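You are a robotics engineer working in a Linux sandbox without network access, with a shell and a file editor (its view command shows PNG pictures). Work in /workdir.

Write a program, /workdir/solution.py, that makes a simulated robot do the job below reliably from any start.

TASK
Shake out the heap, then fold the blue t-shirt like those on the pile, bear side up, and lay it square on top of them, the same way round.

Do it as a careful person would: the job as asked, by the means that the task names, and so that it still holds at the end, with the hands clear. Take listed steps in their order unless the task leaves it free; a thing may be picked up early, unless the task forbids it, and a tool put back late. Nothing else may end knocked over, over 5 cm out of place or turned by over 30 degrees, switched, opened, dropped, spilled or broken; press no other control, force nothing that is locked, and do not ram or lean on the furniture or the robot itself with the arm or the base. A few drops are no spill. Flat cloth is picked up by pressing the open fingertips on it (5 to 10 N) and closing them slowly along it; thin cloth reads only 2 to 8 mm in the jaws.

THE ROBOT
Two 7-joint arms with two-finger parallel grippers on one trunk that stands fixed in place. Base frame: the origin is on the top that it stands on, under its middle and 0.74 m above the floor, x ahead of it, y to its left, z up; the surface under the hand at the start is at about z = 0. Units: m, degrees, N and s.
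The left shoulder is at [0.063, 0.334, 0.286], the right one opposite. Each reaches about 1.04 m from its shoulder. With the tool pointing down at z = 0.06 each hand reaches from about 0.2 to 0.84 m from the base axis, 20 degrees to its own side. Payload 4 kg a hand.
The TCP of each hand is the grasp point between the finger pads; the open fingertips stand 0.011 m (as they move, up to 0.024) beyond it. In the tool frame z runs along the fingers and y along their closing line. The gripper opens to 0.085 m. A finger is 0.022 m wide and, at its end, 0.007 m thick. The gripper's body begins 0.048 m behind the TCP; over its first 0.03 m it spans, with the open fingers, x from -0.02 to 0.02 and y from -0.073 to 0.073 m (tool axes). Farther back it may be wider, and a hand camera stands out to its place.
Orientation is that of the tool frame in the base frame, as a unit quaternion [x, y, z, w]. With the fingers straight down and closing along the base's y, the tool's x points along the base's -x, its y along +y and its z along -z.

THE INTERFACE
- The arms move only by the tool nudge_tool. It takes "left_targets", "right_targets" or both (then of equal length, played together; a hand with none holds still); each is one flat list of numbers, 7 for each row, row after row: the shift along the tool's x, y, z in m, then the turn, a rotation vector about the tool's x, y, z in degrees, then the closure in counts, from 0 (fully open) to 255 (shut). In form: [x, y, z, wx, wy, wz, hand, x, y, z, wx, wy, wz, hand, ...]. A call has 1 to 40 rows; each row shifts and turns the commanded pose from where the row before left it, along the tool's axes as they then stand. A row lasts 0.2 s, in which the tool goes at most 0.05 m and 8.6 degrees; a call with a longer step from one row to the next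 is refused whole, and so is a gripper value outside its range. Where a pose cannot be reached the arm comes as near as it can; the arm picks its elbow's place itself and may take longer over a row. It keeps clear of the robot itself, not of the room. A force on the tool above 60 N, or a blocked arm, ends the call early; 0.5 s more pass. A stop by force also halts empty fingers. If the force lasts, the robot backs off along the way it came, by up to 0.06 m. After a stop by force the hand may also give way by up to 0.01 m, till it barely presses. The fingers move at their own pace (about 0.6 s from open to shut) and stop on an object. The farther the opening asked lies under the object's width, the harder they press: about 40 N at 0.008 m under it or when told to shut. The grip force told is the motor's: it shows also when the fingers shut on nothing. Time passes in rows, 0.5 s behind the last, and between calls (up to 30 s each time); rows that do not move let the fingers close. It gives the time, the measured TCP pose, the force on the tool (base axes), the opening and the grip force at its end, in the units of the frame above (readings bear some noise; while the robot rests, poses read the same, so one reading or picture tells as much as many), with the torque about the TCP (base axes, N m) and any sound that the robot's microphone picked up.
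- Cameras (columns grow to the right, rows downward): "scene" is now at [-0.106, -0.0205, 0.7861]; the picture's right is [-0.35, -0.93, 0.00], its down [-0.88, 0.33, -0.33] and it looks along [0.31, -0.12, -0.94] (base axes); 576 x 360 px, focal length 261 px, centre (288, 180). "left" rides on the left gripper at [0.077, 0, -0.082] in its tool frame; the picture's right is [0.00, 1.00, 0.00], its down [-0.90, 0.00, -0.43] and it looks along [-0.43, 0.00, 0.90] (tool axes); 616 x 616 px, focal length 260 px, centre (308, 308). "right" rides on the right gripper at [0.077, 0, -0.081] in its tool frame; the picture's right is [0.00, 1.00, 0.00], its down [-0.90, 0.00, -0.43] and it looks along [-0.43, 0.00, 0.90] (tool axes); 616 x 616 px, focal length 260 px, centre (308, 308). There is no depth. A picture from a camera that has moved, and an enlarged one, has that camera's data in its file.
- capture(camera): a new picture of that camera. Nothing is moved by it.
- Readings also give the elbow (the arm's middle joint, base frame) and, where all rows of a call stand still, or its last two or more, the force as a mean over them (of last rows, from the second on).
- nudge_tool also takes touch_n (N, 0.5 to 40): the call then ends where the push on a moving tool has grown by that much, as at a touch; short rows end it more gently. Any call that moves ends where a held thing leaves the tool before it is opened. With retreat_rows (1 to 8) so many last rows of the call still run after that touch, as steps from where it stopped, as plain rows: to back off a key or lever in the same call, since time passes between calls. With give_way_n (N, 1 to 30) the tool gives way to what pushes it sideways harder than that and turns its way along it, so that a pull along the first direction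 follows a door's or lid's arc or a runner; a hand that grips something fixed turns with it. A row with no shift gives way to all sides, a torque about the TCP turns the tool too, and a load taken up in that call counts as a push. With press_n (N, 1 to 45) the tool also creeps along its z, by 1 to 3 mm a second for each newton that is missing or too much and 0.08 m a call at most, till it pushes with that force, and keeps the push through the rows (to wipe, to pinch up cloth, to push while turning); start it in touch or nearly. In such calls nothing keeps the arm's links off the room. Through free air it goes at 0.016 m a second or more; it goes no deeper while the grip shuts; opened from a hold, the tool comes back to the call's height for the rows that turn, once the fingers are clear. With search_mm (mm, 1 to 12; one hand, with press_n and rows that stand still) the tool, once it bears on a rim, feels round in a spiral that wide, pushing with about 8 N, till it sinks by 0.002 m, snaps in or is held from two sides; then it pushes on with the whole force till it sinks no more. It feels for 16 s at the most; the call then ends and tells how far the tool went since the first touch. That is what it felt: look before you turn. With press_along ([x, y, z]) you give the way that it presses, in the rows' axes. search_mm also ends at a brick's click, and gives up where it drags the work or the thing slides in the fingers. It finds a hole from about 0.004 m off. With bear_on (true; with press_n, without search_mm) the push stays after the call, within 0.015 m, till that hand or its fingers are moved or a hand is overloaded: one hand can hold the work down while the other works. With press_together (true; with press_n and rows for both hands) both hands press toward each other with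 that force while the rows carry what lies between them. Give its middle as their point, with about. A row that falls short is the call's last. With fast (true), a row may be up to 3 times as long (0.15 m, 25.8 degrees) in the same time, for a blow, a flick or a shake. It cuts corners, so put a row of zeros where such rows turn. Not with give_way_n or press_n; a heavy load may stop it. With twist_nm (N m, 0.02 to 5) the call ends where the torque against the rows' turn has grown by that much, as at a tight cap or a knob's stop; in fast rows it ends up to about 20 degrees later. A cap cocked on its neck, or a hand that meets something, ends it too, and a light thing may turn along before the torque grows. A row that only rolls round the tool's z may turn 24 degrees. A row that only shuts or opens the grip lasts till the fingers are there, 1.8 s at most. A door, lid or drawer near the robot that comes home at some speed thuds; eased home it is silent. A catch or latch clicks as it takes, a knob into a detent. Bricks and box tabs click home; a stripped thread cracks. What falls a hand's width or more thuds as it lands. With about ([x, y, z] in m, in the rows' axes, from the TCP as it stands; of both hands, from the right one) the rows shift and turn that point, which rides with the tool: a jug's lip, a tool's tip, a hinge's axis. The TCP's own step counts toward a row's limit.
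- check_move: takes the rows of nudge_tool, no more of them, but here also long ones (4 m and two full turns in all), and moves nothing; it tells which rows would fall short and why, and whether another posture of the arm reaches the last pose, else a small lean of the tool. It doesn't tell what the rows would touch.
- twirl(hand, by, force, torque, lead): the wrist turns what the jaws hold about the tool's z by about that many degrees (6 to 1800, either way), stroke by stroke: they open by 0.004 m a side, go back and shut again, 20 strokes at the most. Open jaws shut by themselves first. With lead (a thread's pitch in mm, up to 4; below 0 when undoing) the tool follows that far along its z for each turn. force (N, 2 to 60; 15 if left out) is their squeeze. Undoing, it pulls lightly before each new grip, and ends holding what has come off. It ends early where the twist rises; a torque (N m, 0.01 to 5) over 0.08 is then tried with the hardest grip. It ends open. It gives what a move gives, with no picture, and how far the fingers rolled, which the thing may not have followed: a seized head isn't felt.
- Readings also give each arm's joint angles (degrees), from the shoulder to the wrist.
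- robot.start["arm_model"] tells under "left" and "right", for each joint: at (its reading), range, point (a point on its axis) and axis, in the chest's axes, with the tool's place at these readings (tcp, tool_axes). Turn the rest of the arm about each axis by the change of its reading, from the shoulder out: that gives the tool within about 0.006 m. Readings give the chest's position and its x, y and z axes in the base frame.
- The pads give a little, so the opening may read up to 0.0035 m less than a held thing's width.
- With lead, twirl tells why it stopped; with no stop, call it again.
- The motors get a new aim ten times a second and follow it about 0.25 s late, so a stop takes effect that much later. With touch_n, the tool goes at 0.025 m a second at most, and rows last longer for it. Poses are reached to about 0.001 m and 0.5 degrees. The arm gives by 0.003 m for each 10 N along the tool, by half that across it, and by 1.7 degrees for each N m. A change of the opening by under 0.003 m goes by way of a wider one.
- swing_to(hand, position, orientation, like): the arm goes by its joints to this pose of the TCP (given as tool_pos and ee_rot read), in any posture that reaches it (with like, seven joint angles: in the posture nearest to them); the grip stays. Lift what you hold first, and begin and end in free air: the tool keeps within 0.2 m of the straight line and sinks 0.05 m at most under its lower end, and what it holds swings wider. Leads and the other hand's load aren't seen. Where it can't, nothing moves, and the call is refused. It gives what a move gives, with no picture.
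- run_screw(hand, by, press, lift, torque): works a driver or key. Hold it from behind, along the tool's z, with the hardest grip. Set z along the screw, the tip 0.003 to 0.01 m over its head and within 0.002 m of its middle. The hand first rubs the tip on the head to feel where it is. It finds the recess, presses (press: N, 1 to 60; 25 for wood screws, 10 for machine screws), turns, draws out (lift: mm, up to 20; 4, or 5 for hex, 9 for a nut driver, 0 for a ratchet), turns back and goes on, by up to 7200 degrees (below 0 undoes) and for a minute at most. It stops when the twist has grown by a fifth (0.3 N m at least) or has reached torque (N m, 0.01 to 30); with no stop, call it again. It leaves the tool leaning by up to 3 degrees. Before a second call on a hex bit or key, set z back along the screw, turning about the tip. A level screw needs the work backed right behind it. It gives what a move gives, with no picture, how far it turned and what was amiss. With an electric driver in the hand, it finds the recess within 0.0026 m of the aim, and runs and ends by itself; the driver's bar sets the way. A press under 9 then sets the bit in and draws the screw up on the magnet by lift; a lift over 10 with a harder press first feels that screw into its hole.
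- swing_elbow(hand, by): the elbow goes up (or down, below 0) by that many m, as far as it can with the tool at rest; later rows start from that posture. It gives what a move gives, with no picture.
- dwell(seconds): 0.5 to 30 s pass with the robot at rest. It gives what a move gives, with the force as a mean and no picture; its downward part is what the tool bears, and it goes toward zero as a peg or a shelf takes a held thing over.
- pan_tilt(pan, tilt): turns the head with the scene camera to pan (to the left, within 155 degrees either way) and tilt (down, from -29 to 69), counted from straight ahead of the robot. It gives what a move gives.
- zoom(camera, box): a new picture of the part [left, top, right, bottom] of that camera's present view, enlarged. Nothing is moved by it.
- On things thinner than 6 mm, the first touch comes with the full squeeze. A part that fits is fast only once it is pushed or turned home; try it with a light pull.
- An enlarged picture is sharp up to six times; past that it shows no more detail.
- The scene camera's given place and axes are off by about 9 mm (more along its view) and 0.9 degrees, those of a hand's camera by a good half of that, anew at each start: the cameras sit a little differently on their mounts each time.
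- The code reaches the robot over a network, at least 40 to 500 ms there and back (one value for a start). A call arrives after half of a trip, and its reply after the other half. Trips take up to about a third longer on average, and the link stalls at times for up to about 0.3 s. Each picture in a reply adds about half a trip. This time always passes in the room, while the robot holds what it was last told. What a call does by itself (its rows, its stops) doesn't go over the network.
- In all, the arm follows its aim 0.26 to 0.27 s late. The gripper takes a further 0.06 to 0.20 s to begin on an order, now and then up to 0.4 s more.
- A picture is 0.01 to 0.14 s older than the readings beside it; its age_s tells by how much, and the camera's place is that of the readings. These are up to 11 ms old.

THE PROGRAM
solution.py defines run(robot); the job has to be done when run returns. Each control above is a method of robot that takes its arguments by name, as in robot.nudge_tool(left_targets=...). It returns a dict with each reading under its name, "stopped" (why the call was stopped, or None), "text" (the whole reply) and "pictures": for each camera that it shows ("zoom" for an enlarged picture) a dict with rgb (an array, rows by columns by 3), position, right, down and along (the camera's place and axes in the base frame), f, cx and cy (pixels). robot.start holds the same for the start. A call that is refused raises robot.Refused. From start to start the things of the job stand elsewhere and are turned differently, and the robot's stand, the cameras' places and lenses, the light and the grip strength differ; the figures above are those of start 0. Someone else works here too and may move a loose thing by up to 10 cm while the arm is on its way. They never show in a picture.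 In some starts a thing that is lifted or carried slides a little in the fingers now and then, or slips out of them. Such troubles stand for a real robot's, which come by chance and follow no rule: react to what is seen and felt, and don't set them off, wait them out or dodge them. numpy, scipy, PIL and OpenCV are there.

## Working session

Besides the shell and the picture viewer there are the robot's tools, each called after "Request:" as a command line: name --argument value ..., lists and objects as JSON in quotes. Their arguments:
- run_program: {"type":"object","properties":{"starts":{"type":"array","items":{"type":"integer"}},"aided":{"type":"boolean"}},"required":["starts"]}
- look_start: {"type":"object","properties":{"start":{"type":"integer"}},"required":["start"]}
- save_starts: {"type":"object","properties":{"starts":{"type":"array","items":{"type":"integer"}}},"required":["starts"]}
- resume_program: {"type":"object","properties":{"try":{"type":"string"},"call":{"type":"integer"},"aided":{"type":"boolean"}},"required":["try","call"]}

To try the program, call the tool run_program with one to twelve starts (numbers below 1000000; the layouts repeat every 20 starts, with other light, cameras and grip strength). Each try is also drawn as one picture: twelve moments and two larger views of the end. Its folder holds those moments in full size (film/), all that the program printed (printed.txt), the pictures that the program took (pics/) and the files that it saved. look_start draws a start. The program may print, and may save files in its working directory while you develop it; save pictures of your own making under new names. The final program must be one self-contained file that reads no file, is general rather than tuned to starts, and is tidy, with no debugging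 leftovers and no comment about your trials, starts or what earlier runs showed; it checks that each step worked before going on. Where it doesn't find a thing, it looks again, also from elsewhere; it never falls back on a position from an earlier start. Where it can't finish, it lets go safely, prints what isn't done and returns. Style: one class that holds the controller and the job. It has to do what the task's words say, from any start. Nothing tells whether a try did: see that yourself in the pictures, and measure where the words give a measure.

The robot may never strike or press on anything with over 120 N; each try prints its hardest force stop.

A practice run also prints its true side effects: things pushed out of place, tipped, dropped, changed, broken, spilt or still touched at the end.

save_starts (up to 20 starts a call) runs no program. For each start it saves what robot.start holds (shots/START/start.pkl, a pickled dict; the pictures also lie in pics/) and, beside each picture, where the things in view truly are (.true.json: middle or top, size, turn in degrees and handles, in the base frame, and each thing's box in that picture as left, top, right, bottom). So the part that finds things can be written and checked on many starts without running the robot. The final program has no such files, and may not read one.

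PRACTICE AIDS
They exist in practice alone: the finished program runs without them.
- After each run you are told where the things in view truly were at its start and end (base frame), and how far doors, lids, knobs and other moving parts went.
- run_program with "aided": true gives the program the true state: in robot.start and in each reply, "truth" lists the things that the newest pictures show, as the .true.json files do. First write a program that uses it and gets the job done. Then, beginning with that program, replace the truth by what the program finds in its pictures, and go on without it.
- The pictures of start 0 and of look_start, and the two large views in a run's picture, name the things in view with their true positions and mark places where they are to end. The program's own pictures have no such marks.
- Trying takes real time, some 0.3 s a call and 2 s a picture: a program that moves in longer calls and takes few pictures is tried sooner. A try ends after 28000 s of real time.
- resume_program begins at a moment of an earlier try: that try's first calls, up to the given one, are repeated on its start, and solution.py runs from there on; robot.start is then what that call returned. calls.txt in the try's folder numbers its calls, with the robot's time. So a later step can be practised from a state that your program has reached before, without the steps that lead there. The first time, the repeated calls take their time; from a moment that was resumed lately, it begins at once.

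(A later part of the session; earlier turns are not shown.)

```bash
cd /workdir; cat src/20_motion.py
```

```text
class ShirtFolder:
    """The controller of both arms and the job that they do."""

    def __init__(self, robot):
        self.robot = robot
        self.state = dict(robot.start)
        self.arms = {hand: self.arm_model(hand) for hand in HANDS}
        self.goal = {hand: self.measured(hand) for hand in HANDS}
        self.grip = {hand: OPEN for hand in HANDS}
        self.random = np.random.default_rng(0)
        self.wall = None
#INIT

    # ------------------------------------------------------------------ readings

    def call(self, name, **arguments):
        reply = getattr(self.robot, name)(**arguments)
        self.state.update(reply)
        return reply

    def measured(self, hand):
        """A hand's pose. Here and throughout, that is its fingertips' place and its tool axes."""
        axes = Rotation.from_quat(self.state[hand + "_ee_rot"]).as_matrix()
        return self.state[hand + "_tool_pos"] + FINGERTIP * axes[:, 2], axes

    def joints(self, hand):
        return np.radians(self.state[hand + "_joint angles"])

    def holds(self, hand):
        return self.grip[hand] == SHUT and self.state[hand + "_gripper_width"] > 0.0008

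    # ------------------------------------------------------------------ kinematics

    def arm_model(self, hand):
        model, chest = self.state["arm_model"][hand], np.array(self.state["chest position"])
        axes = np.array([unit(axis) for axis in model["axis"]])
        cross = np.array([np.cross(np.eye(3), axis) for axis in axes])
        tool = Rotation.from_matrix(np.transpose(model["tool_axes"])).as_matrix()
        return dict(at=np.radians(model["at"]), range=np.radians(model["range"]).T, axes=axes,
                    cross=cross, points=model["point"] + chest, tool=tool,
                    tip=model["tcp"] + chest + FINGERTIP * tool[:, 2])

    def forward(self, hand, postures):
        """Fingertips, tool axes, joint points and joint axes for rows of joint angles."""
        arm = self.arms[hand]
        change = (postures - arm["at"])[..., None, None]
        turns = (np.eye(3) + np.sin(change) * arm["cross"]
                 + (1 - np.cos(change)) * (arm["cross"] @ arm["cross"]))
        turn, shift = np.tile(np.eye(3), (len(postures), 1, 1)), 0.0
        points, axes = [], []
        for joint, point in enumerate(arm["points"]):
            points.append(turn @ point + shift)
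            axes.append(turn @ arm["axes"][joint])
            turn = turn @ turns[:, joint]
            shift = points[-1] - turn @ point
        return turn @ arm["tip"] + shift, turn @ arm["tool"], np.stack(points, 1), np.stack(axes, 1)

    def inverse(self, hand, postures, pose, rounds):
        """Bring postures to a pose with the least joint motion, as the arm does; tell the miss."""
        for _ in range(rounds):
            place, tool, points, axes = self.forward(hand, postures)
            error = np.c_[pose[0] - place,
                          Rotation.from_matrix(pose[1] @ tool.swapaxes(1, 2)).as_rotvec()]
            slope = np.concatenate([np.cross(axes, place[:, None] - points), axes], 2)
            normal = slope.swapaxes(1, 2) @ slope + 1e-4 * np.eye(6)
            step = (slope @ np.linalg.solve(normal, error[..., None]))[..., 0]
            postures = postures + step / np.maximum(1, np.abs(step).max(1, keepdims=True) / 0.4)
        return postures, np.abs(error).max(1)

    def postures_for(self, hand, pose):
        """Many different postures that reach a pose, all with the shoulder bent forward."""
        low, high = self.arms[hand]["range"]
        seeds = np.vstack([self.joints(hand), self.random.uniform(low, high, (250, 7))])
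        found, miss = self.inverse(hand, seeds, pose, 30)
        found = found[miss < 0.003]
        for joint in (1, 3):
            found[found[:, joint] < 0] = self.mirrored(found[found[:, joint] < 0], joint)
        found = np.radians(wrap(np.degrees(np.vstack([found, self.mirrored(found, 5)]))))
        if len(found):
            found = self.inverse(hand, found, pose, 4)[0]
        found = found[((found > low) & (found < high)).all(1) & self.bent(found)]
        return found[np.unique(np.round(found / 0.25), axis=0, return_index=True)[1]]

    @staticmethod
    def bent(postures):
        """Whether shoulder and wrist are far enough from straight for a swing to end there."""
        return (np.abs(postures[..., 1]) > 0.15) & (np.abs(postures[..., 5]) > 0.5)

    @staticmethod
    def mirrored(postures, joint):
        """The same arm shapes with one hinge bent the other way round."""
        postures = postures.copy()
        postures[:, joint] *= -1
        postures[:, [joint - 1, joint + 1]] += np.pi
        return postures

    def balls(self, hand, postures):
        place, tool, points, _ = self.forward(hand, postures.reshape(-1, 7))
        arm = [points[:, a] + share * (points[:, b] - points[:, a]) for a, b, share, _ in ARM_BALLS]
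        gripper = place[:, None] + HAND_BALLS[:, :3] @ tool.swapaxes(1, 2)
        return np.concatenate([np.stack(arm, 1), gripper], 1).reshape(*postures.shape[:-1], -1, 3)

    @staticmethod
    def gap(balls, radii, others, other_radii):
        square = ((balls ** 2).sum(-1)[..., :, None] + (others ** 2).sum(-1)[..., None, :]
                  - 2 * balls @ others.swapaxes(-1, -2))
        return (np.sqrt(np.abs(square)) - radii[:, None] - other_radii).min((-1, -2))

    def shelf_gaps(self, balls):
        ahead, under = self.wall - SHELF_DEPTH - balls[..., 0], SHELF_Z - balls[..., 2]
        return (np.hypot(np.maximum(ahead, 0), np.maximum(under, 0))
                + np.minimum(np.maximum(ahead, under), 0) - RADII)

    def margins(self, hand, postures, balls, floor=0.0, berth=0.0):
        """Room to spare (m) from each of the furniture, the robot and the joints' limits.

        The hand is to stay above floor, and berth is added to the room kept from the robot.
        """
        low, high = self.arms[hand]["range"]
        height, wrist = balls[..., 2] - RADII, len(ARM_BALLS) - 3
        return np.array([
            self.shelf_gaps(balls).min(-1) - 0.015,
            (self.wall - balls[..., 0] - RADII).min(-1) - 0.012,
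            (1.08 - np.abs(balls[..., 1]) - RADII).min(-1),
            (0.5 + balls[..., 0]).min(-1),
            height[..., 3:wrist + 1].min(-1) - 0.08,
            2 * (height[..., wrist:].min(-1) - floor) + 0.02,
            self.gap(balls, RADII, POST[:, :3], POST[:, 3]) - 0.01 - 2 * berth,
            self.gap(balls[..., wrist:, :], RADII[wrist:], balls[..., :6, :], RADII[:6])
            - 0.015 - berth,
            0.15 * (np.minimum(postures - low, high - postures).min(-1) - 0.05)])

    def arm_gap(self, balls, others):
        return self.gap(balls, RADII, others, RADII) - 0.015

    # ------------------------------------------------------------------ moves by the joints

    def route(self, hand, end, wanted):
        """Postures that lead through free air to the given one (a two-sided random tree).

        The way keeps the wanted margin, except close to an end that has less itself.
        """
        start = self.joints(hand)
        ends = np.array([start, end])
        other = self.balls(OTHER[hand], self.joints(OTHER[hand]))

        def room(postures):
            balls = self.balls(hand, postures)
            return np.minimum(self.margins(hand, postures, balls, 0.11, wanted).min(0),
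                              self.arm_gap(balls, other))

        def free(a, b):
            line = np.linspace(a, b, int(np.abs(b - a).max() / 0.05) + 2)
            asked = at_ends + 0.03 * np.abs(line[:, None] - ends).max(2)
            return (room(line) >= np.minimum(asked.min(1), wanted)).all()

        def nearest(tree, posture):
            return min(tree, key=lambda path: np.linalg.norm(path[-1] - posture))

        at_ends = room(ends) - 0.008
        if free(start, end):
            return [end]
        trees, routes = ([[start]], [[end]]), []
        for attempt in range(2500):
            spread = self.random.normal(0, min(0.3 + attempt / 100, 1.5), 7)
            target = start + self.random.random() * (end - start) + spread
            branch = nearest(trees[attempt % 2], target)
            step = target - branch[-1]
            new = branch[-1] + step / max(1, np.linalg.norm(step) / self.random.uniform(0.4, 2))
            if self.bent(new) and free(branch[-1], new):
                trees[attempt % 2].append(branch + [new])
                rest = nearest(trees[1 - attempt % 2], new)
                if free(new, rest[-1]):
                    routes.append((branch + [new] + rest[::-1])[::-1 if attempt % 2 else 1])
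            if len(routes) >= 6:
                break
        if not routes:
            raise Trouble(f"the {hand} arm has no free way")
        path = min(routes, key=lambda way: np.abs(np.diff(way, axis=0)).max(1).sum())
        short, index = [], 0
        while index < len(path) - 1:
            index = next(k for k in range(len(path) - 1, index, -1)
                         if k == index + 1 or free(path[index], path[k]))
            short.append(path[index])
        return short

    def swing(self, hand, end):
        """Go straight in joint space, in pieces short enough to be played as they are."""
        posture = self.joints(hand)
        line = np.linspace(posture, end, 60)[1:-1]
        line = np.vstack([line[self.bent(line)], end])
        while len(line):
            index = max((np.abs(line - posture)[:, :6].max(1) < 0.65).sum(), 1)
            posture, line = line[index - 1], line[index:]
            (place,), (tool,), _, _ = self.forward(hand, posture[None])
            try:
                reply = self.call("swing_to", hand=hand,
                                  position=(place - FINGERTIP * tool[:, 2]).tolist(),
                                  orientation=Rotation.from_matrix(tool).as_quat().tolist(),
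                                  like=np.degrees(posture).tolist())
            except self.robot.Refused as refusal:
                raise Trouble(f"the {hand} arm cannot swing: {refusal}") from refusal
            self.goal[hand] = self.measured(hand)
            if reply["stopped"]:
                raise Trouble(reply["stopped"])
            if np.abs(self.balls(hand, self.joints(hand)) - self.balls(hand, posture)).max() > 0.055:
                raise Trouble(f"the {hand} arm took another posture")

    def travel(self, hand, end):
        for wanted in (0.025, 0.025, 0.025, 0.015, 0.015, 0.005):
            try:
                for posture in self.route(hand, end, wanted):
                    self.swing(hand, posture)
                return
            except Trouble as trouble:
                failure = trouble
        raise failure

    def duck(self, hand):
        """Draw an arm that stands close under the shelf away from it."""
        def nearness(postures):
            return np.exp(-self.shelf_gaps(self.balls(hand, postures)) / 0.02).sum(-1)

        posture = start = self.joints(hand)
        for _ in range(40):
            if self.shelf_gaps(self.balls(hand, posture)).min() > 0.04:
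                break
            slope = nearness(posture + 0.01 * np.eye(7)) - nearness(posture)
            posture = posture - 0.02 * unit(slope)
        if posture is not start:
            self.swing(hand, posture)

    # ------------------------------------------------------------------ moves of the tools

    def spell_out(self, way):
        """Fill in a way, which is a list of stations {hand: (place, axes, closure)}.

        What is None or left out stays as it was. A station may also give its "pace", its
        least number of "rows", and how "stiff" the tools are against being leaned for room.
        """
        last = {hand: (*self.goal[hand], self.grip[hand])
                for hand in HANDS if any(hand in station for station in way)}
        full = []
        for station in way:
            last = {hand: tuple(old if new is None else new for old, new in
                                itertools.zip_longest(last[hand], station.get(hand, ())))
                    for hand in last}
            full.append({**station, **last})
        return full

    @staticmethod
    def row_counts(way, pace):
        return [max(b.get("rows", 1), *(1 + int(max(
            np.linalg.norm(b[hand][0] - a[hand][0]) / b.get("pace", pace),
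            np.linalg.norm(turn_between(a[hand][1], b[hand][1])) / np.radians(8)))
            for hand in HANDS if hand in b)) for a, b in zip(way, way[1:])]

    @staticmethod
    def rows_between(stations, counts):
        """Cut the legs between one hand's stations into so many rows each."""
        rows = [stations[0]]
        for a, b, count in zip(stations, stations[1:], counts):
            turn = turn_between(a[1], b[1])
            rows += [(a[0] + share * (b[0] - a[0]), a[1] @ rotation(share * turn),
                      a[2] + share * (b[2] - a[2])) for share in np.arange(1, count + 1) / count]
        return rows

    def rehearse(self, hand, postures, way, leans=None):
        """Play a way from several postures, each with its own leans of the tool at the stations.

        Tell the postures passed, their balls and their margins, indexed [..., row, posture].
        """
        stations = [station[hand] for station in way]
        if leans is not None:
            stations = [(place, rotation(leans[:, k]) @ axes, grip)
                        for k, (place, axes, grip) in enumerate(stations)]
        postures = self.inverse(hand, postures, stations[0], 4)[0]
        passed, strain = [], []
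        for row in self.rows_between(stations, self.row_counts(way, 0.045)):
            before, (postures, miss) = postures, self.inverse(hand, postures, row, 3)
            passed.append(postures)
            strain.append(np.maximum(8 * miss, 0.1 * np.abs(postures - before).max(1)))
        passed = np.array(passed)
        balls = self.balls(hand, passed)
        return passed, balls, np.vstack([self.margins(hand, passed, balls), [0.06 - np.array(strain)]])

    def refine(self, way, postures, under_way):
        """Lean the tools along a way till the arms have room: (least room, way, first postures).

        Unless the hands are under way already, the first station and the elbows may change too.
        """
        hands = list(postures)
        still = {hand: self.balls(hand, self.joints(hand)) for hand in HANDS}
        stiff = np.array([station.get("stiff", (1, 1, 1)) for station in way])
        free = np.ones((len(hands), len(way) + 1, 3), bool)
        free[:, -1, 1:], free[:, -1, 0], free[:, 0] = False, not under_way, not under_way
        swivels = {}
        for index, hand in enumerate(hands):
            legs = np.diff([station[hand][0] for station in way], axis=0)
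            free[index, 1:-1] = np.linalg.norm(legs, axis=1, keepdims=True) > 0.005
            (place,), _, (points,), (axes,) = self.forward(hand, postures[hand][None])
            swivels[hand] = np.linalg.svd(np.c_[np.cross(axes, place - points), axes])[0][:, -1]

        def judge(trials):
            values = np.zeros((len(trials), *free.shape))
            values[:, free] = trials
            balls, rooms, costs, results = dict(still), [], [], {}
            for index, hand in enumerate(hands):
                leans = values[:, index, :-1].cumsum(1)
                start = postures[hand] + values[:, index, -1, :1] * swivels[hand]
                passed, balls[hand], margins = self.rehearse(hand, start, way, leans)
                own = np.einsum("nki,kij->nkj", leans, [station[hand][1] for station in way])
                straight = np.maximum([0.25, 0.6] - np.abs(passed[0][:, [1, 5]]), 0)
                costs += [0.015 * stiff * own, 0.015 * values[:, index], straight * (not under_way)]
                rooms.append(margins)
                results[hand] = leans, passed[0]
            rooms = np.vstack(rooms + [[self.arm_gap(*balls.values())]])[:, int(under_way):].T
            costs.append(np.maximum(0.03 - rooms, 0) ** 1.5 * 8)
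            return np.hstack([cost.reshape(len(trials), -1) for cost in costs]), rooms.min((1, 2)), results

        best, pick = np.zeros(free.sum()), 0
        costs, room, results = judge(best[None])
        for _ in range(10 * bool(len(best))):
            if room[pick] > (0.008 if under_way else 0.018):
                break
            cost = costs[pick]
            slope = (judge(best + 0.02 * np.eye(len(best)))[0] - cost) / 0.02
            steps = [np.linalg.solve(slope @ slope.T + damping * np.eye(len(best)), slope @ cost)
                     for damping in np.geomspace(1e-4, 30, 9)]
            trials = best - [step / max(1, np.abs(step).max() / 0.6) for step in steps + [0 * best]]
            costs, room, results = judge(trials)
            pick = (costs ** 2).sum(1).argmin()
            best = trials[pick]
            if costs[pick] @ costs[pick] > 0.98 * cost @ cost:
                break
        way = [dict(station, **{hand: (station[hand][0], rotation(leans[pick, k]) @ station[hand][1],
                                       station[hand][2]) for hand, (leans, _) in results.items()})
               for k, station in enumerate(way)]
        return room[pick], way, {hand: first[pick] for hand, (_, first) in results.items()}

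    def openings(self, way):
        """The most promising sets of postures to begin a way from, each with its cost."""
        picks = {}
        for hand in HANDS:
            now = self.joints(hand)
            if hand not in way[0]:
                picks[hand] = [(0.0, self.balls(hand, now), {})]
                continue
            options = self.postures_for(hand, way[0][hand])
            if not len(options):
                return []
            _, balls, margins = self.rehearse(hand, options, way)
            costs = ((np.maximum(0.02 - margins, 0) ** 2).sum((0, 1))
                     + 0.0003 * np.abs(options - now).max(1))
            picks[hand] = [(costs[k], balls[:, k], {hand: options[k]}) for k in np.argsort(costs)[:8]]
        pairs = [(left[0] + right[0] + (np.maximum(0.02 - self.arm_gap(left[1], right[1]), 0) ** 2).sum(),
                  {**left[2], **right[2]}) for left in picks[LEFT] for right in picks[RIGHT]]
        return sorted(pairs, key=lambda pair: pair[0])[:9:4]

    def plan(self, ways):
        """Of ways that serve alike, one that has room: (index, refined way, first postures)."""
        ways = [self.spell_out(way) for way in ways]
        starts = [(cost * (1 + rank) + 0.0003 * index, index, postures) for index, way in enumerate(ways)
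                  for rank, (cost, postures) in enumerate(self.openings(way))]
        most, best = 0.0, None
        for _, index, postures in sorted(starts, key=lambda start: start[0])[:6]:
            room, way, postures = self.refine(ways[index], postures, False)
            if room > most:
                most, best = room, (index, way, postures)
            if room > 0.012:
                break
        if best is None:
            raise Trouble("the arms have no room for the next move")
        return best

    def approach(self, ways):
        """Bring the empty hands to the start of one of the ways; tell its index and stations."""
        index, way, postures = self.plan(ways)
        order = sorted(postures, reverse=True, key=lambda hand: self.arm_gap(
            self.balls(hand, postures[hand]), self.balls(OTHER[hand], self.joints(OTHER[hand]))))
        for hand in order:
            self.travel(hand, postures[hand])
            wanted, real = self.forward(hand, np.array([postures[hand], self.joints(hand)]))[2][:, 3]
            if abs(wanted[2] - real[2]) > max(0.008, 0.4 * np.linalg.norm(wanted - real)):
                self.call("swing_elbow", hand=hand, by=float(wanted[2] - real[2]))
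        return index, [dict(station, **{hand: station[hand][:2] for hand in postures}) for station in way]

    def from_here(self, way):
        way = self.spell_out([{}, *way])
        return self.refine(way, {hand: self.joints(hand) for hand in HANDS if hand in way[0]}, True)

    def move(self, *way, pace=0.04, **options):
        """Play a way with the tools, after checking it for the whole of both arms."""
        room, way, hands = self.from_here(way)
        if room < -0.01:
            raise Trouble("the arms have no room to go on")
        counts = self.row_counts(way, pace)
        rows = {hand: self.rows_between([station[hand] for station in way], counts) for hand in hands}
        for first in range(0, sum(counts), 40):
            targets = {}
            for hand in hands:
                part = rows[hand][first:first + 41]
                targets[hand + "_targets"] = [
                    float(number) for a, b in zip(part, part[1:]) for number in
                    (*(b[0] - a[0] - FINGERTIP * (b[1] - a[1])[:, 2]) @ a[1],
                     *np.degrees(turn_between(a[1], b[1])), round(b[2]))]
                self.goal[hand], self.grip[hand] = part[-1][:2], round(part[-1][2])
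            stopped = self.call("nudge_tool", **targets, **options)["stopped"]
            astray = [hand for hand in hands
                      if np.linalg.norm(self.measured(hand)[0] - self.goal[hand][0]) > 0.012]
            feeling = "press_n" in options or "touch_n" in options
            for hand in hands if stopped or feeling else astray:
                self.goal[hand] = self.measured(hand)
            if stopped and "touch_n" in options:
                return
            if stopped or (astray and not feeling):
                raise Trouble(stopped or f"the {astray[0]} hand fell short")

    def park(self, *hands):
        """Go beside the work and out of the head camera's view, the wrist bent as it is."""
        for hand in hands or HANDS:
            pose = np.array([self.wall - 0.18, 0.56 * SIDE[hand], 0.18]), aim(-135 * SIDE[hand])
            if np.linalg.norm(self.goal[hand][0] - pose[0]) > 0.03:
                now = self.joints(hand)
                rest = self.inverse(hand, np.radians([[-70.0, 65, -95, 100, 65, 90, 100]]), pose, 20)[0][0]
                if now[5] < 0:
                    rest[4:6] = rest[4] - np.pi, -rest[5]
                self.travel(hand, np.r_[rest[:6], np.clip(now[6], -2, 2)])

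    def easy(self, hand, place, heading, partner=None, level=False):
        """A pose with the fingertips at a place, leaned no more than hand and wrist need to have room.

        The camera is toward the heading; level keeps both fingertips at one height, and
        partner is where the other hand is meanwhile.
        """
        toward = np.radians(heading + np.arange(0, 360, 180 if level else 10))[:, None]
        lean = np.radians(np.arange(0, 46 if level or place[2] < 0.06 else 92, 3))
        turns = Rotation.from_rotvec(np.stack(np.broadcast_arrays(
            lean * np.sin(toward), -lean * np.cos(toward), 0), -1).reshape(-1, 3))
        axes = turns.as_matrix() @ aim(heading)
        model = np.vstack([HAND_BALLS, (0, 0, -0.243, 0.045), (0, 0, -0.333, 0.075)])
        balls, radii = place + model[:, :3] @ axes.swapaxes(1, 2), model[:, 3]
        wrist, shoulder = balls[:, -1], self.arms[hand]["points"][1]
        stretch = np.linalg.norm(wrist - shoulder, axis=1)
        columns = np.vstack([POST] + [(*arm["points"][1, :2], z, 0.065)
                                      for arm in self.arms.values() for z in (0.05, 0.15, 0.25)])
        lacks = [0.32 - stretch, stretch - 0.66, 8 * (stretch - 0.705), wrist[:, 2] - 0.535,
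                 np.minimum(0.2 - wrist[:, 0], 0.5 - np.abs(wrist[:, 1])),
                 0.2 - np.linalg.norm((wrist - shoulder)[:, :2], axis=1),
                 3 * ((balls[..., 0] + radii).max(1) + 0.04 - self.wall),
                 3 * (0.008 - (balls[..., 2] - radii).min(1)),
                 2 * (0.05 - self.gap(balls, radii, columns[:, :3], columns[:, 3]))]
        if partner is not None:
            away = unit(unit((place - partner)[:2]) + [0, 0.7 * SIDE[hand] * (not level)])
            lacks.append(0.06 - ((balls - (place + partner) / 2)[..., :2] @ away - radii).min(1))
        cost = ((np.maximum(lacks, 0) ** 2).sum(0) + 0.0006 * turns.magnitude() ** 2
                + 0.03 * place[2] * ((wrist[:, :2] - [0.4, 0.6 * SIDE[hand]]) ** 2).sum(1))
        return place, axes[cost.argmin()]

    def station(self, places, headings, level=False):
        return {hand: self.easy(hand, place, headings[hand], places.get(OTHER[hand]), level)
                for hand, place in places.items()}
```

```bash
cd /workdir; cat src/30_vision.py
```

```text
    # ------------------------------------------------------------------ seeing

    def corrected(self, picture, mount=None):
        """A head camera picture with the camera's true seat on its mount worked in."""
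        mount = self.mount if mount is None else mount
        axes = np.array([picture["right"], picture["down"], picture["along"]]).T
        right, down, along = (axes @ Rotation.from_rotvec(mount[3:]).as_matrix()).T
        return dict(picture, position=picture["position"] + axes @ mount[:3],
                    right=right, down=down, along=along)

    def capture(self, camera):
        return self.call("capture", camera=camera)["pictures"][camera]

    def close_up(self, points):
        """An enlarged head camera picture that holds all the points."""
        pixels = project(self.corrected(self.head), points)
        size = self.head["rgb"].shape[1::-1]
        box = [int(edge) for edge in np.r_[np.clip(pixels.min(0), 0, size),
                                           np.clip(pixels.max(0) + 1, 0, size)]]
        return self.corrected(self.call("zoom", camera="scene", box=box)["pictures"]["zoom"])

    @staticmethod
    def tints(rgb):
        """Blueness and redness, both independent of brightness."""
        red, green, blue = np.moveaxis(np.log(cv2.GaussianBlur(rgb.astype(np.float32), (0, 0), 0.8) + 5), -1, 0)
        return np.dstack([blue - red, red - 1.6 * green + 0.6 * blue])

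    def wood_in(self, rgb, place):
        """The tints of the table round a place, as this camera sees them in this light."""
        tints = self.tints(rgb)[(np.linalg.norm(GRID - place, axis=-1) < 0.33) & rgb.all(-1)]
        return np.median(tints[tints[:, 0] < np.percentile(tints[:, 0], 10) + 0.25], axis=0)

    def survey(self):
        """Learn the table's colour and find the wall; tell where the wood is bare."""
        self.head = self.capture("scene")
        rgb = from_above(self.corrected(self.head))
        self.wood = self.wood_in(rgb, (0.2, -0.1))
        bare = (self.tints(rgb)[..., 0] - self.wood[0] < 0.22) & rgb.all(-1)
        edge = bare[:-12] & bare[5:-7] & ~bare[6:-6] & ~bare[12:] & rgb.all(-1)[12:]
        ahead = GRID[6:-6, 0, 0]
        votes = ndimage.gaussian_filter1d(edge.sum(1) * 1.0 * (ahead > 0.4), 2.5)
        if votes.max() < 6:
            raise Trouble("the table's far edge is not to be seen")
        self.wall = float(ahead[votes.argmax()])
        return bare

    def sight_fingertips(self, hand):
        """Find a shut hand's fingertips in a close-up: (picture, their place, their pixel)."""
        tip, axes = self.measured(hand)
        picture = self.close_up(tip + 0.09 * np.vstack([np.eye(3), -np.eye(3)]))

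        def block(half_x, half_y, start, end):
            corners = [tip + axes @ [x, y, z] for x in (-half_x, half_x)
                       for y in (-half_y, half_y) for z in (start, end)]
            hull = cv2.convexHull(np.round(16 * (project(picture, corners) - 0.5)).astype(np.int32))
            return cv2.fillConvexPoly(np.zeros(red.shape, np.float32), hull, 1.0, shift=4)

        red = cv2.GaussianBlur(picture["rgb"][..., 0].astype(np.float32), (0, 0), 1)
        grey = (self.tints(picture["rgb"])[..., 0] - self.wood[0] - 0.1) / 0.15
        dark = np.clip(np.maximum((0.65 - red / np.median(red)) / 0.2, grey), 0, 1)
        pattern = 2 * block(0.011, 0.007, -0.023, 0.001) - block(0.017, 0.013, -0.019, 0.009)
        left, top, width, height = cv2.boundingRect((pattern != 0).astype(np.uint8))
        match = cv2.matchTemplate(dark, pattern[top:top + height, left:left + width], cv2.TM_CCORR)
        rows, columns = np.indices(match.shape)
        leeway = 0.05 * picture["f"] / np.linalg.norm(tip - picture["position"])
        match[np.hypot(columns - left, rows - top) > leeway] = 0
        row, column = np.unravel_index(match.argmax(), match.shape)
        return picture, tip, project(picture, tip) + [column - left, row - top]

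    def calibrate(self, bare):
        """Find the head camera's seat by showing it the fingertips over bare wood."""
        spots = GRID[ndimage.distance_transform_edt(bare) * CELL > 0.1]
        sights = []
        far = self.wall - 0.13
        for wishes in ([(far, 0.2), (far, -0.35)], [(0.18, 0.1), (0.3, -0.33)], [(0.4, 0.05), (0.4, -0.25)]):
            for hand, wish in zip(HANDS, wishes):
                place = spots[np.linalg.norm(spots - wish, axis=1).argmin()]
                ways = [[{hand: (at(place, z), aim(heading * SIDE[hand], 35)), "stiff": (2, 2, 2)}
                         for z in (0.125, 0.03)] for heading in (-85, -110)]
                try:
                    high, low = self.approach(ways)[1]
                    self.move({hand: (*high[hand], SHUT)}, low, {"rows": 3})
                except Trouble:
                    continue
                sights.append(self.sight_fingertips(hand))
                self.move(high)
        if len(sights) < 4:
            raise Trouble("the head camera could not be calibrated")

        def misses(mount):
            return np.concatenate([(project(self.corrected(picture, mount), tip) - pixel)
                                   / picture["f"] / 0.002 for picture, tip, pixel in sights])

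        def residuals(mount):
            return np.r_[np.arcsinh(misses(mount)), mount / [0.01, 0.01, 0.015, 0.016, 0.016, 0.016]]

        self.mount = optimize.least_squares(residuals, np.zeros(6), x_scale=0.01).x
        self.note("calibration", self.mount, misses(self.mount))

    def cloth_in(self, rgb, wood, allowed):
        """Masks of the largest piece of blue cloth and of its bear in a map."""
        blueness, redness = np.moveaxis(self.tints(rgb) - wood, -1, 0)
        core = morph((blueness > 0.77) & allowed & rgb.all(-1), cv2.MORPH_OPEN, 1)
        blue = morph(core, cv2.MORPH_DILATE, 2) & (blueness > 0.5)
        orange = morph((cv2.GaussianBlur(redness, (0, 0), 1.2) > 0.075) & (blueness < 0.4),
                       cv2.MORPH_OPEN, 2)
        near = ndimage.binary_fill_holes(morph(blue, cv2.MORPH_CLOSE, 30))
        mask = largest(ndimage.binary_fill_holes(morph(blue | orange & near, cv2.MORPH_CLOSE, 2)))
        return mask, orange & mask

    def look(self):
        """Take the hands out of the way and map the shirt as it lies on the table."""
        self.park()
        picture = self.close_up([(x, y, 0) for x in (-0.08, self.wall + 0.02) for y in (-0.5, 0.38)])
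        rgb = from_above(picture, 0.004)
        mask, bear = self.cloth_in(rgb, self.wood, (GRID[..., 0] < self.wall + 0.03)
                                   & (np.linalg.norm(GRID - self.pile[0], axis=-1) > 0.2))
        self.note_map(rgb, mask, bear)
        if mask.sum() * CELL ** 2 < 0.008:
            raise Trouble("the shirt is not to be seen")
        return dict(mask=mask, bear=bear, outline=outline_of(mask), rgb=rgb,
                    middle=GRID[mask].mean(0), area=mask.sum() * CELL ** 2)

    @staticmethod
    def body_of(shirt, width=WIDTH):
        """The hem's middle and the way to the neck, if the lower body lies flat; else None."""
        mask = shirt["mask"]
        depth = CELL * (ndimage.distance_transform_edt(mask) - ndimage.distance_transform_edt(~mask))
        rim = np.array([(0, across) for across in np.linspace(-0.42, 0.42, 16) * width]
                       + [(along, side * width / 2) for side in (1, -1)
                          for along in np.linspace(0.03, 0.18, 10)])

        def misses(pose):
            return sample(depth, spot((pose[:2], course(pose[2])), *rim.T))

        tips, fits = [corner[0] for corner in corners_of(shirt["outline"])], []
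        for a, b in ((a, b) for a in tips for b in tips):
            heading = bearing(b - a) + 90
            if abs(np.linalg.norm(b - a) - width) < 0.06 and (shirt["middle"] - a) @ course(heading) > 0.08:
                fits.append(optimize.least_squares(misses, [*(a + b) / 2, heading], loss="soft_l1",
                                                   f_scale=0.006, x_scale=[0.01, 0.01, 3]))
        best = min(fits, key=lambda fit: fit.cost, default=None)
        if best is None:
            return None
        body = best.x[:2], course(best.x[2])
        along, across = within(body, GRID)
        inside = (along > 0.012) & (along < 0.19) & (np.abs(across) < width / 2 - 0.015)
        beside = (along < 0.17) & ((along < -0.015) | (np.abs(across) > width / 2 + 0.02))
        return body if ((inside & ~mask) | (beside & mask)).sum() * CELL ** 2 < 0.002 else None

    def look_hanging(self):
        """How far the shirt hangs down between the hands, and how much bear (m²) it shows."""
        left, right = (self.goal[hand][0] for hand in HANDS)
        drop = np.arange(0, left[2] + 0.06, CELL)
        across = np.linspace(left, right, int(np.linalg.norm(left - right) / CELL))
        plane = across - drop[:, None, None] * UP
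        picture = self.close_up([plane[i, j] + offset for i in (0, -1) for j in (0, -1)
                                 for offset in ([0, 0.08, 0.05], [0, -0.08, 0])])
        mask, bear = self.cloth_in(colours_at(picture, plane), self.wood, True)
        if not mask.any():
            raise Trouble("nothing hangs between the hands")
        return drop[mask.any(1)].max(), bear[drop > 0.08].sum() * CELL ** 2

    def look_down(self, place, z):
        """Map the folded cloth round a place, at height z, with the right hand's camera."""
        self.approach([[{RIGHT: (at(place - 0.09 * course(heading), 0.26), aim(heading, 30)),
                         "stiff": (3, 3, 1)}] for heading in (120, 150, 180, 210, 240)])
        self.move({RIGHT: (None, None, OPEN)}, {"rows": 3})
        rgb = from_above(self.capture(RIGHT), z)
        mask, bear = self.cloth_in(rgb, self.wood_in(rgb, place + [0.08, 0.12]),
                                   np.linalg.norm(GRID - place, axis=-1) < 0.3)
        self.note_map(rgb, mask, bear)
        if mask.sum() * CELL ** 2 < 0.02 or bear.sum() * CELL ** 2 < 0.002:
            return None
        middle, size, angle = cv2.minAreaRect(outline_of(morph(mask, cv2.MORPH_OPEN, 8)).astype(np.float32))
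        quarters = round(wrap(bearing(middle - GRID[bear].mean(0)) - angle) / 90)
        return dict(mask=mask, bear=bear, frame=(np.array(middle), course(angle + 90 * quarters)),
                    size=np.roll(size, quarters))

    def find_pile(self):
        """Measure the pile's middle and the way to its collar, from straight above it."""
        places = [np.array([self.wall - back, -0.57]) for back in (0.5, 0.3, 0.68)]
        for place in ([self.pile[0]] if self.pile else []) + places:
            for _ in range(3):
                seen = self.look_down(place, PILE_TOP)
                if seen is None:
                    break
                moved, place = np.linalg.norm(seen["frame"][0] - place), seen["frame"][0]
                self.note("pile", place, bearing(seen["frame"][1]), seen["size"])
                if moved < 0.04 and np.abs(seen["size"] - [PILE_LENGTH, PILE_WIDTH]).max() < 0.035:
                    self.pile = seen["frame"]
                    return
        raise Trouble("the pile is not to be seen")
```

```bash
cd /workdir; cat src/40_handle.py
```

```text
    # ------------------------------------------------------------------ handling cloth

    def descent(self, places, headings, z=0.0):
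        """The two stations, high and low, by which hands come down on places."""
        low = self.station({hand: at(place, z + 0.012) for hand, place in places.items()}, headings, True)
        return [{hand: (place + 0.1 * UP, axes) for hand, (place, axes) in low.items()},
                dict(low, stiff=(30, 2, 30))]

    def pinch(self, ways, drift=None):
        """Pinch the cloth where one of the ways comes down; tell its index and further stations.

        A hand with a drift moves by it as the jaws close, so that one finger can stay put.
        """
        index, (high, low, *further) = self.approach(ways)
        hands = [hand for hand in HANDS if hand in low]
        self.move({hand: (*high[hand], AJAR) for hand in hands}, low)
        shut = {hand: (low[hand][0] + at((drift or {}).get(hand, (0, 0)), 0), None, SHUT) for hand in hands}
        self.move({"rows": 2}, dict(shut, rows=5, stiff=(30, 30, 30)), {}, press_n=6)
        self.check_hold(*hands)
        return index, further

    def check_hold(self, *hands):
        for hand in hands:
            if not self.holds(hand):
                raise Trouble(f"the {hand} hand holds no cloth")

    def let_go(self, *hands):
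        """Open the jaws a little and rise from the cloth."""
        self.move({**{hand: (None, None, 180) for hand in hands}, "rows": 2},
                  {hand: () for hand in hands},
                  {hand: (self.goal[hand][0] + 0.1 * UP * (self.goal[hand][0][2] < 0.15),) for hand in hands})

    def shake(self, hands, stroke, times):
        targets = {}
        for hand in hands:
            step = np.asarray(stroke) @ self.goal[hand][1]
            targets[hand + "_targets"] = [float(number) for sign in (1, 0, -1, 0) * times
                                          for number in (*sign * step, 0, 0, 0, SHUT)]
        if self.call("nudge_tool", fast=True, **targets)["stopped"]:
            self.goal.update({hand: self.measured(hand) for hand in hands})
        self.check_hold(*hands)

    def middle(self, z):
        """A point over the middle of the free part of the table."""
        return np.array([min(self.wall - 0.23, 0.42), self.lane, z])

    def draw_out(self, place, inward):
        """Lift the shirt at one place, shake it loose and trail it across the free table."""
        ways = []
        for hand, heading in itertools.product(HANDS, (inward, inward + 180)):
            carry = {hand: min((90, -90), key=lambda h: abs(wrap(h - heading)))}
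            stops = [self.middle(z) + [0.02, SIDE[hand] * y, 0] for y, z in
                     ((0, 0.32), (-0.04, 0.48), (-0.2, 0.46), (0, 0.25), (0.2, 0.05), (0.25, 0.02))]
            ways.append(self.descent({hand: place}, {hand: heading})
                        + [self.station({hand: at(place, 0.16)}, {hand: heading})]
                        + [self.station({hand: stop}, carry) for stop in stops])
        index, way = self.pinch(ways)
        hand = HANDS[index // 2]
        self.move(*way[:3])
        self.shake([hand], [0, 0, -0.1], 2)
        self.move(dict(way[3], pace=0.02), *way[4:])
        self.let_go(hand)

    def pair(self, middle, span, facing, cameras):
        """A station with the hands a span apart, the left one toward the bearing facing."""
        offset = at(course(facing), 0) * span / 2
        return self.station({LEFT: middle + offset, RIGHT: middle - offset},
                            {hand: facing + cameras[hand] for hand in HANDS})

    def laying(self, span, cameras, length):
        """Stations that lay hanging cloth down, the hands going toward the wall."""
        last = self.middle(0.014)
        last[0] = min(self.wall - 0.06, last[0] + length / 2)
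        first = np.array([max(last[0] - length - 0.08, 0.11), last[1], length + 0.02])
        return [self.pair(stop, span, 90, cameras) for stop in np.linspace(first, last, 5)]

    def turning(self, span, cameras, way_round):
        """Stations that lay hanging cloth down so far turned that the hands can change places."""
        return [self.pair(self.middle(z) + [0, y, 0], span, 90 + way_round * turn, cameras)
                for y, z, turn in ((-0.15, 0.42, 30), (-0.08, 0.3, 60), (0.04, 0.16, 90), (0.2, 0.014, 105))]

    def hoist(self, places, reach):
        """Take the shirt up at two places, pull it taut and shake it; tell the grip."""
        left, right = sorted(places, key=lambda place: -place[1])
        facing, gap = bearing(left - right), np.linalg.norm(left - right)
        low, top, reach = at((left + right) / 2, 0.16), self.middle(HANG), max(reach, gap + 0.02)
        choices = [dict(zip(HANDS, turns)) for turns in
                   ((180, 0), (0, 180), (0, 0), (180, 180), (-90, -90), (90, 90))]
        ways = [self.descent({LEFT: left, RIGHT: right}, {hand: facing + cameras[hand] for hand in HANDS})
                + [self.pair(stop, gap, turned, cameras)
                   for stop, turned in zip(np.linspace(low, top, 3), np.linspace(facing, 90, 3))]
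                + [self.pair(top, reach, 90, cameras)]
                + self.laying(reach - 0.05, cameras, 0.41 if reach < 0.4 else 0.33) for cameras in choices]
        index, way = self.pinch(ways)
        cameras = choices[index]
        self.move(*way[:3])
        self.check_hold(*HANDS)
        self.move(way[3], pace=0.005, touch_n=2.5)
        self.check_hold(*HANDS)
        span = np.linalg.norm(self.goal[LEFT][0] - self.goal[RIGHT][0]) - 0.02
        self.move({hand: (top + [0, SIDE[hand] * span / 2, 0],) for hand in HANDS})
        self.shake(HANDS, [0.07, 0, -0.04], 2)
        return span, cameras

    def shake_out(self, places, by_hem):
        """Shake the shirt out between both hands and lay it down; tell where the hands left it."""
        span, cameras = self.hoist(places, WIDTH + 0.03 if by_hem else 0.53)
        self.call("dwell", seconds=0.5)
        length, bear = self.look_hanging()
        self.note("hanging", span, length, bear)
        way = self.laying(span, cameras, 0.42 if by_hem else min(length, 0.4))
        if by_hem and bear > 0.001:
            way = max((self.turning(span, cameras, way_round) for way_round in (1, -1)),
                      key=lambda option: self.from_here(option)[0])
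        self.move(*way, pace=0.035)
        left_at = [self.goal[hand][0][:2] for hand in HANDS]
        self.let_go(*HANDS)
        return left_at

    def take_edges(self, edges, path, z=0.0):
        """Gather up edges, given as (place, outward bearing); tell the stations of the path.

        The path lists (fingertip places, turns of the jaws since the pinch) for the hands.
        """
        ways = []
        for sides in itertools.product((90, -90), repeat=len(edges)):
            headings = {hand: edges[hand][1] + side for hand, side in zip(edges, sides)}
            starts = {hand: place - (TAB - 0.017) * course(outward) for hand, (place, outward) in edges.items()}
            ways.append(self.descent(starts, headings, z) + [
                self.station(places, {hand: headings[hand] + turns[hand] for hand in edges})
                for places, turns in path])
        return self.pinch(ways, {hand: -0.017 * course(edges[hand][1]) for hand in edges})[1]

    @staticmethod
    def arc(edges, crease, height, land):
        """The path on which held edges go over a crease (a frame), and the edges as they land."""
        landed, path = {}, []
        for hand, (place, outward) in edges.items():
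            along, across = within(crease, place)
            landed[hand] = spot(crease, along, -across), 2 * bearing(crease[1]) - outward
        for angle in np.radians([40, 75, 110, 145, 180]):
            share, places, turns = (1 - np.cos(angle)) / 2, {}, {}
            for hand in edges:
                start, end = (place - TAB * course(outward) for place, outward in (edges[hand], landed[hand]))
                rise = height * np.linalg.norm(end - start) * np.sin(angle)
                places[hand] = at(start + share * (end - start), land + rise)
                turns[hand] = share * wrap(landed[hand][1] + 180 - edges[hand][1])
            path.append((places, turns))
        return path, landed

    def smooth_off(self, outwards):
        """Let go of edges and stroke them flat in doing so."""
        self.move({**{hand: (None, None, 205) for hand in outwards}, "rows": 2}, {hand: () for hand in outwards},
                  {hand: (self.goal[hand][0] + at(0.03 * course(outward), 0.003),)
                   for hand, outward in outwards.items()}, pace=0.012)
        self.move({hand: (self.goal[hand][0] + 0.1 * UP,) for hand in outwards})
```

```bash
cd /workdir; cat src/50_job.py; ls src dev
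```

```text
    # ------------------------------------------------------------------ the job

    def get_ready(self):
        """Find the wall, the free part of the table and the pile."""
        self.call("pan_tilt", pan=-5, tilt=60)
        self.survey()
        for hand in HANDS:
            self.duck(hand)
        self.park()
        bare = self.survey()
        taken = GRID[morph(~bare, cv2.MORPH_OPEN, 4) & (GRID > 0.22).all(-1) & (GRID[..., 0] < self.wall - 0.05)]
        self.lane = np.clip(taken[:, 1].min(initial=1) - 0.36, -0.08, -0.01)
        self.note("lane", self.wall, self.lane)
        self.calibrate(bare)
        self.survey()
        self.find_pile()

    def recover(self):
        """After a mishap, put down what is still held and get the hands clear."""
        holding = [hand for hand in HANDS if self.holds(hand) and self.goal[hand][0][2] > 0.2]
        busy = [hand for hand in HANDS if self.grip[hand] == SHUT or self.goal[hand][0][2] < 0.1]
        if holding:
            with contextlib.suppress(Trouble):
                self.move(*(self.station({hand: self.middle(z) + [0, 0.2 * SIDE[hand], 0] for hand in busy},
                                         {hand: self.heading(hand) for hand in busy}) for z in (0.25, 0.03)))
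        if busy:
            self.let_go(*busy)

    def heading(self, hand):
        """The side that a hand's camera would be on with the fingers set upright."""
        axes = self.goal[hand][1]
        return bearing([axes[0, 0] - axes[1, 1], axes[1, 0] + axes[0, 1]])

    def lies_ready(self, shirt, body):
        """Whether the shirt lies at full length on its face, its neck toward the robot."""
        return (shirt["bear"].sum() * CELL ** 2 < 0.0005 and abs(wrap(bearing(body[1]) - 180)) < 15
                and within(body, shirt["outline"])[0].max() > LENGTH - 0.035 and shirt["area"] > 0.122)

    def spread(self):
        """Shake the shirt out till it lies flat and ready for folding."""
        left_at, tries = [], 0
        for _ in range(16):
            shirt = self.look()
            body = self.body_of(shirt)
            if body and self.lies_ready(shirt, body):
                return
            tips = [(tip + TAB * inward, inward, min(sharpness, 90))
                    for tip, inward, sharpness in corners_of(shirt["outline"])]
            pairs = [(np.linalg.norm(a[0] - b[0]) + 0.001 * (a[2] + b[2]), a[0], b[0])
                     for a, b in itertools.combinations(tips, 2) if np.linalg.norm(a[0] - b[0]) > 0.27
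                     and not all(any(np.linalg.norm(tip[0] - place) < 0.12 for place in left_at)
                                 for tip in (a, b))]
            left_at = []
            try:
                if body:
                    self.shake_out(spot(body, 0.018, np.array([1, -1]) * (WIDTH / 2 - 0.018)), True)
                elif pairs and tries < 3:
                    tries += 1
                    left_at = self.shake_out(max(pairs, key=lambda pair: pair[0])[1:], False)
                else:
                    tries = 0
                    tips.append((shirt["middle"], course(self.random.uniform(0, 180)), 0))
                    place, inward, _ = max(tips, key=lambda tip: (
                        np.linalg.norm(tip[0] - shirt["middle"]) + 0.0005 * tip[2]
                        - 0.3 * abs(tip[0][0] - 0.4) + self.random.uniform(0, 0.02)))
                    self.draw_out(place, bearing(inward))
            except Trouble as trouble:
                self.note("trouble", trouble)
                self.recover()
        raise Trouble("the shirt could not be shaken out flat")

    @staticmethod
    def sleeve_of(shirt, body, side):
        """How far along the body, and how far out from its middle, a sleeve's tip lies."""
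        along, across = within(body, shirt["outline"])
        index = np.argmax(side * across + 0.25 * along - (along < 0.2))
        return along[index], side * across[index]

    def find_body(self, width):
        shirt = self.look()
        body = self.body_of(shirt, width)
        if body is None:
            raise Trouble("the shirt does not lie as it should")
        return shirt, body

    def pull_sleeves(self):
        """Draw crumpled sleeves out flat."""
        shirt, body = self.find_body(WIDTH)
        tips = {hand: self.sleeve_of(shirt, body, -SIDE[hand]) for hand in HANDS}
        self.note("sleeves", tips)
        if min(out for _, out in tips.values()) > SLEEVE[1] - 0.02:
            return
        edges = {hand: (spot(body, along, -SIDE[hand] * out), bearing(body[1]) - 80 * SIDE[hand])
                 for hand, (along, out) in tips.items()}
        path = [({hand: at(spot(body, SLEEVE[0], -SIDE[hand] * (min(out + pull, SLEEVE[1]) - TAB)), z)
                  for hand, (_, out) in tips.items()}, dict.fromkeys(HANDS, 0))
                for pull, z in ((0, 0.09), (0.08, 0.09))]
        lifted, apart = self.take_edges(edges, path)
        self.move(lifted, pace=0.025)
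        self.move(apart, pace=0.005, touch_n=2.5)
        self.move({hand: (at(self.goal[hand][0], 0.012) - [0, 0.008 * SIDE[hand], 0],) for hand in HANDS},
                  pace=0.025)
        self.smooth_off({hand: outward for hand, (_, outward) in edges.items()})

    def fold(self, edges, crease, height, land):
        path, landed = self.arc(edges, crease, height, land)
        self.move(*self.take_edges(edges, path), pace=0.025)
        self.check_hold(*edges)
        self.smooth_off({hand: outward for hand, (_, outward) in landed.items()})

    def fold_side(self, hand, width, new_width):
        """Lay the side that is toward a hand, with its sleeve, over onto the back."""
        shirt, body = self.find_body(width)
        side, neck = -SIDE[hand], bearing(body[1])
        along, out = self.sleeve_of(shirt, body, side)
        self.fold({hand: (spot(body, 0.018, side * width / 2), neck + 90 * side),
                   OTHER[hand]: (spot(body, along, side * out), neck + 90 * side)},
                  (spot(body, 0, side * (new_width - width / 2 - 0.004)), body[1]), 0.3, 0.018)

    def fold_top(self):
        """Lay the top over onto the hem, which brings the bear up."""
        shirt, body = self.find_body(PILE_WIDTH)
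        along, across = within(body, shirt["outline"])
        neck, edges = bearing(body[1]), {}
        for hand in HANDS:
            out = -0.078 * SIDE[hand]
            edges[hand] = (spot(body, along[np.abs(across - out) < 0.004].max(), out), neck - 55 * SIDE[hand])
        self.fold(edges, (spot(body, 0.203, 0), course(neck + 90)), 0.26, 0.024)

    def slide_path(self, fold):
        """The path on which the packet, drawn by the middle of its fold, ends square on the pile.

        The packet trails like a cart, so the path is laid out for its axle.
        """
        axle, end = 0.15, 0.15 - PILE_LENGTH / 2
        corner = spot(self.pile, 0.27, 0)
        stops = [spot(fold, axle, 0), spot(fold, axle - 0.1, 0),
                 np.array([max(corner[0] + 0.07, 0.32), max(corner[1] + 0.1, self.pile[0][1] + 0.05)]),
                 corner, spot(self.pile, end, 0)]
        track = interpolate.BSpline([0, 0, 0, 1, 2, 3, 3, 3], stops, 2)
        path = []
        for share in np.linspace(0, 3, 19)[1:]:
            ahead = unit(track(share, 1))
            place = track(share) + (axle - TAB) * ahead
            z = np.interp(np.linalg.norm(place - spot(self.pile, TAB - PILE_LENGTH / 2, 0)),
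                          [0, 0.06, 0.15, 0.25, 0.32], [0.069, 0.072, 0.095, 0.095, 0.025])
            path.append(({RIGHT: at(place, z)}, {RIGHT: bearing(-ahead) - bearing(fold[1])}))
        return path

    def stack(self):
        self.find_pile()
        shirt = self.look()
        middle, size, angle = cv2.minAreaRect(shirt["outline"].astype(np.float32))
        frame = np.array(middle), course((angle + 45) % 90 - 45)
        along, across = within(frame, shirt["outline"])
        self.note("packet", middle, size, angle)
        fold = spot(frame, along[np.abs(across) < 0.015].min() + 0.002, 0), frame[1]
        self.move(*self.take_edges({RIGHT: (fold[0], bearing(-fold[1]))}, self.slide_path(fold)), pace=0.025)
        self.smooth_off({RIGHT: bearing(-self.pile[1])})
        seen = self.look_down(self.pile[0], PILE_TOP + 0.015)
        self.note("stacked", within(self.pile, seen["frame"][0]), bearing(seen["frame"][1]) - bearing(self.pile[1]), seen["size"])

    def run(self):
        self.get_ready()
        self.spread()
        self.pull_sleeves()
        half = (WIDTH + PILE_WIDTH) / 2
        self.fold_side(LEFT, WIDTH, half)
        self.fold_side(RIGHT, half, PILE_WIDTH)
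        self.fold_top()
        self.stack()
dev:
all.py
base.py
core.py
devtools.py
e1.py
e10.py
e11.py
e12.py
e13.py
e2.py
e3.py
e4.py
e5.py
e6.py
e7.py
e8.py
e9.py
fake.py
kin.py
lg.sh
m2.py
maps.py
notes.sh
pics.py
piles.py
st.sh
state.py
t.py
util.py
x.py

src:
00_head.py
20_motion.py
30_vision.py
40_handle.py
50_job.py
init.txt
```

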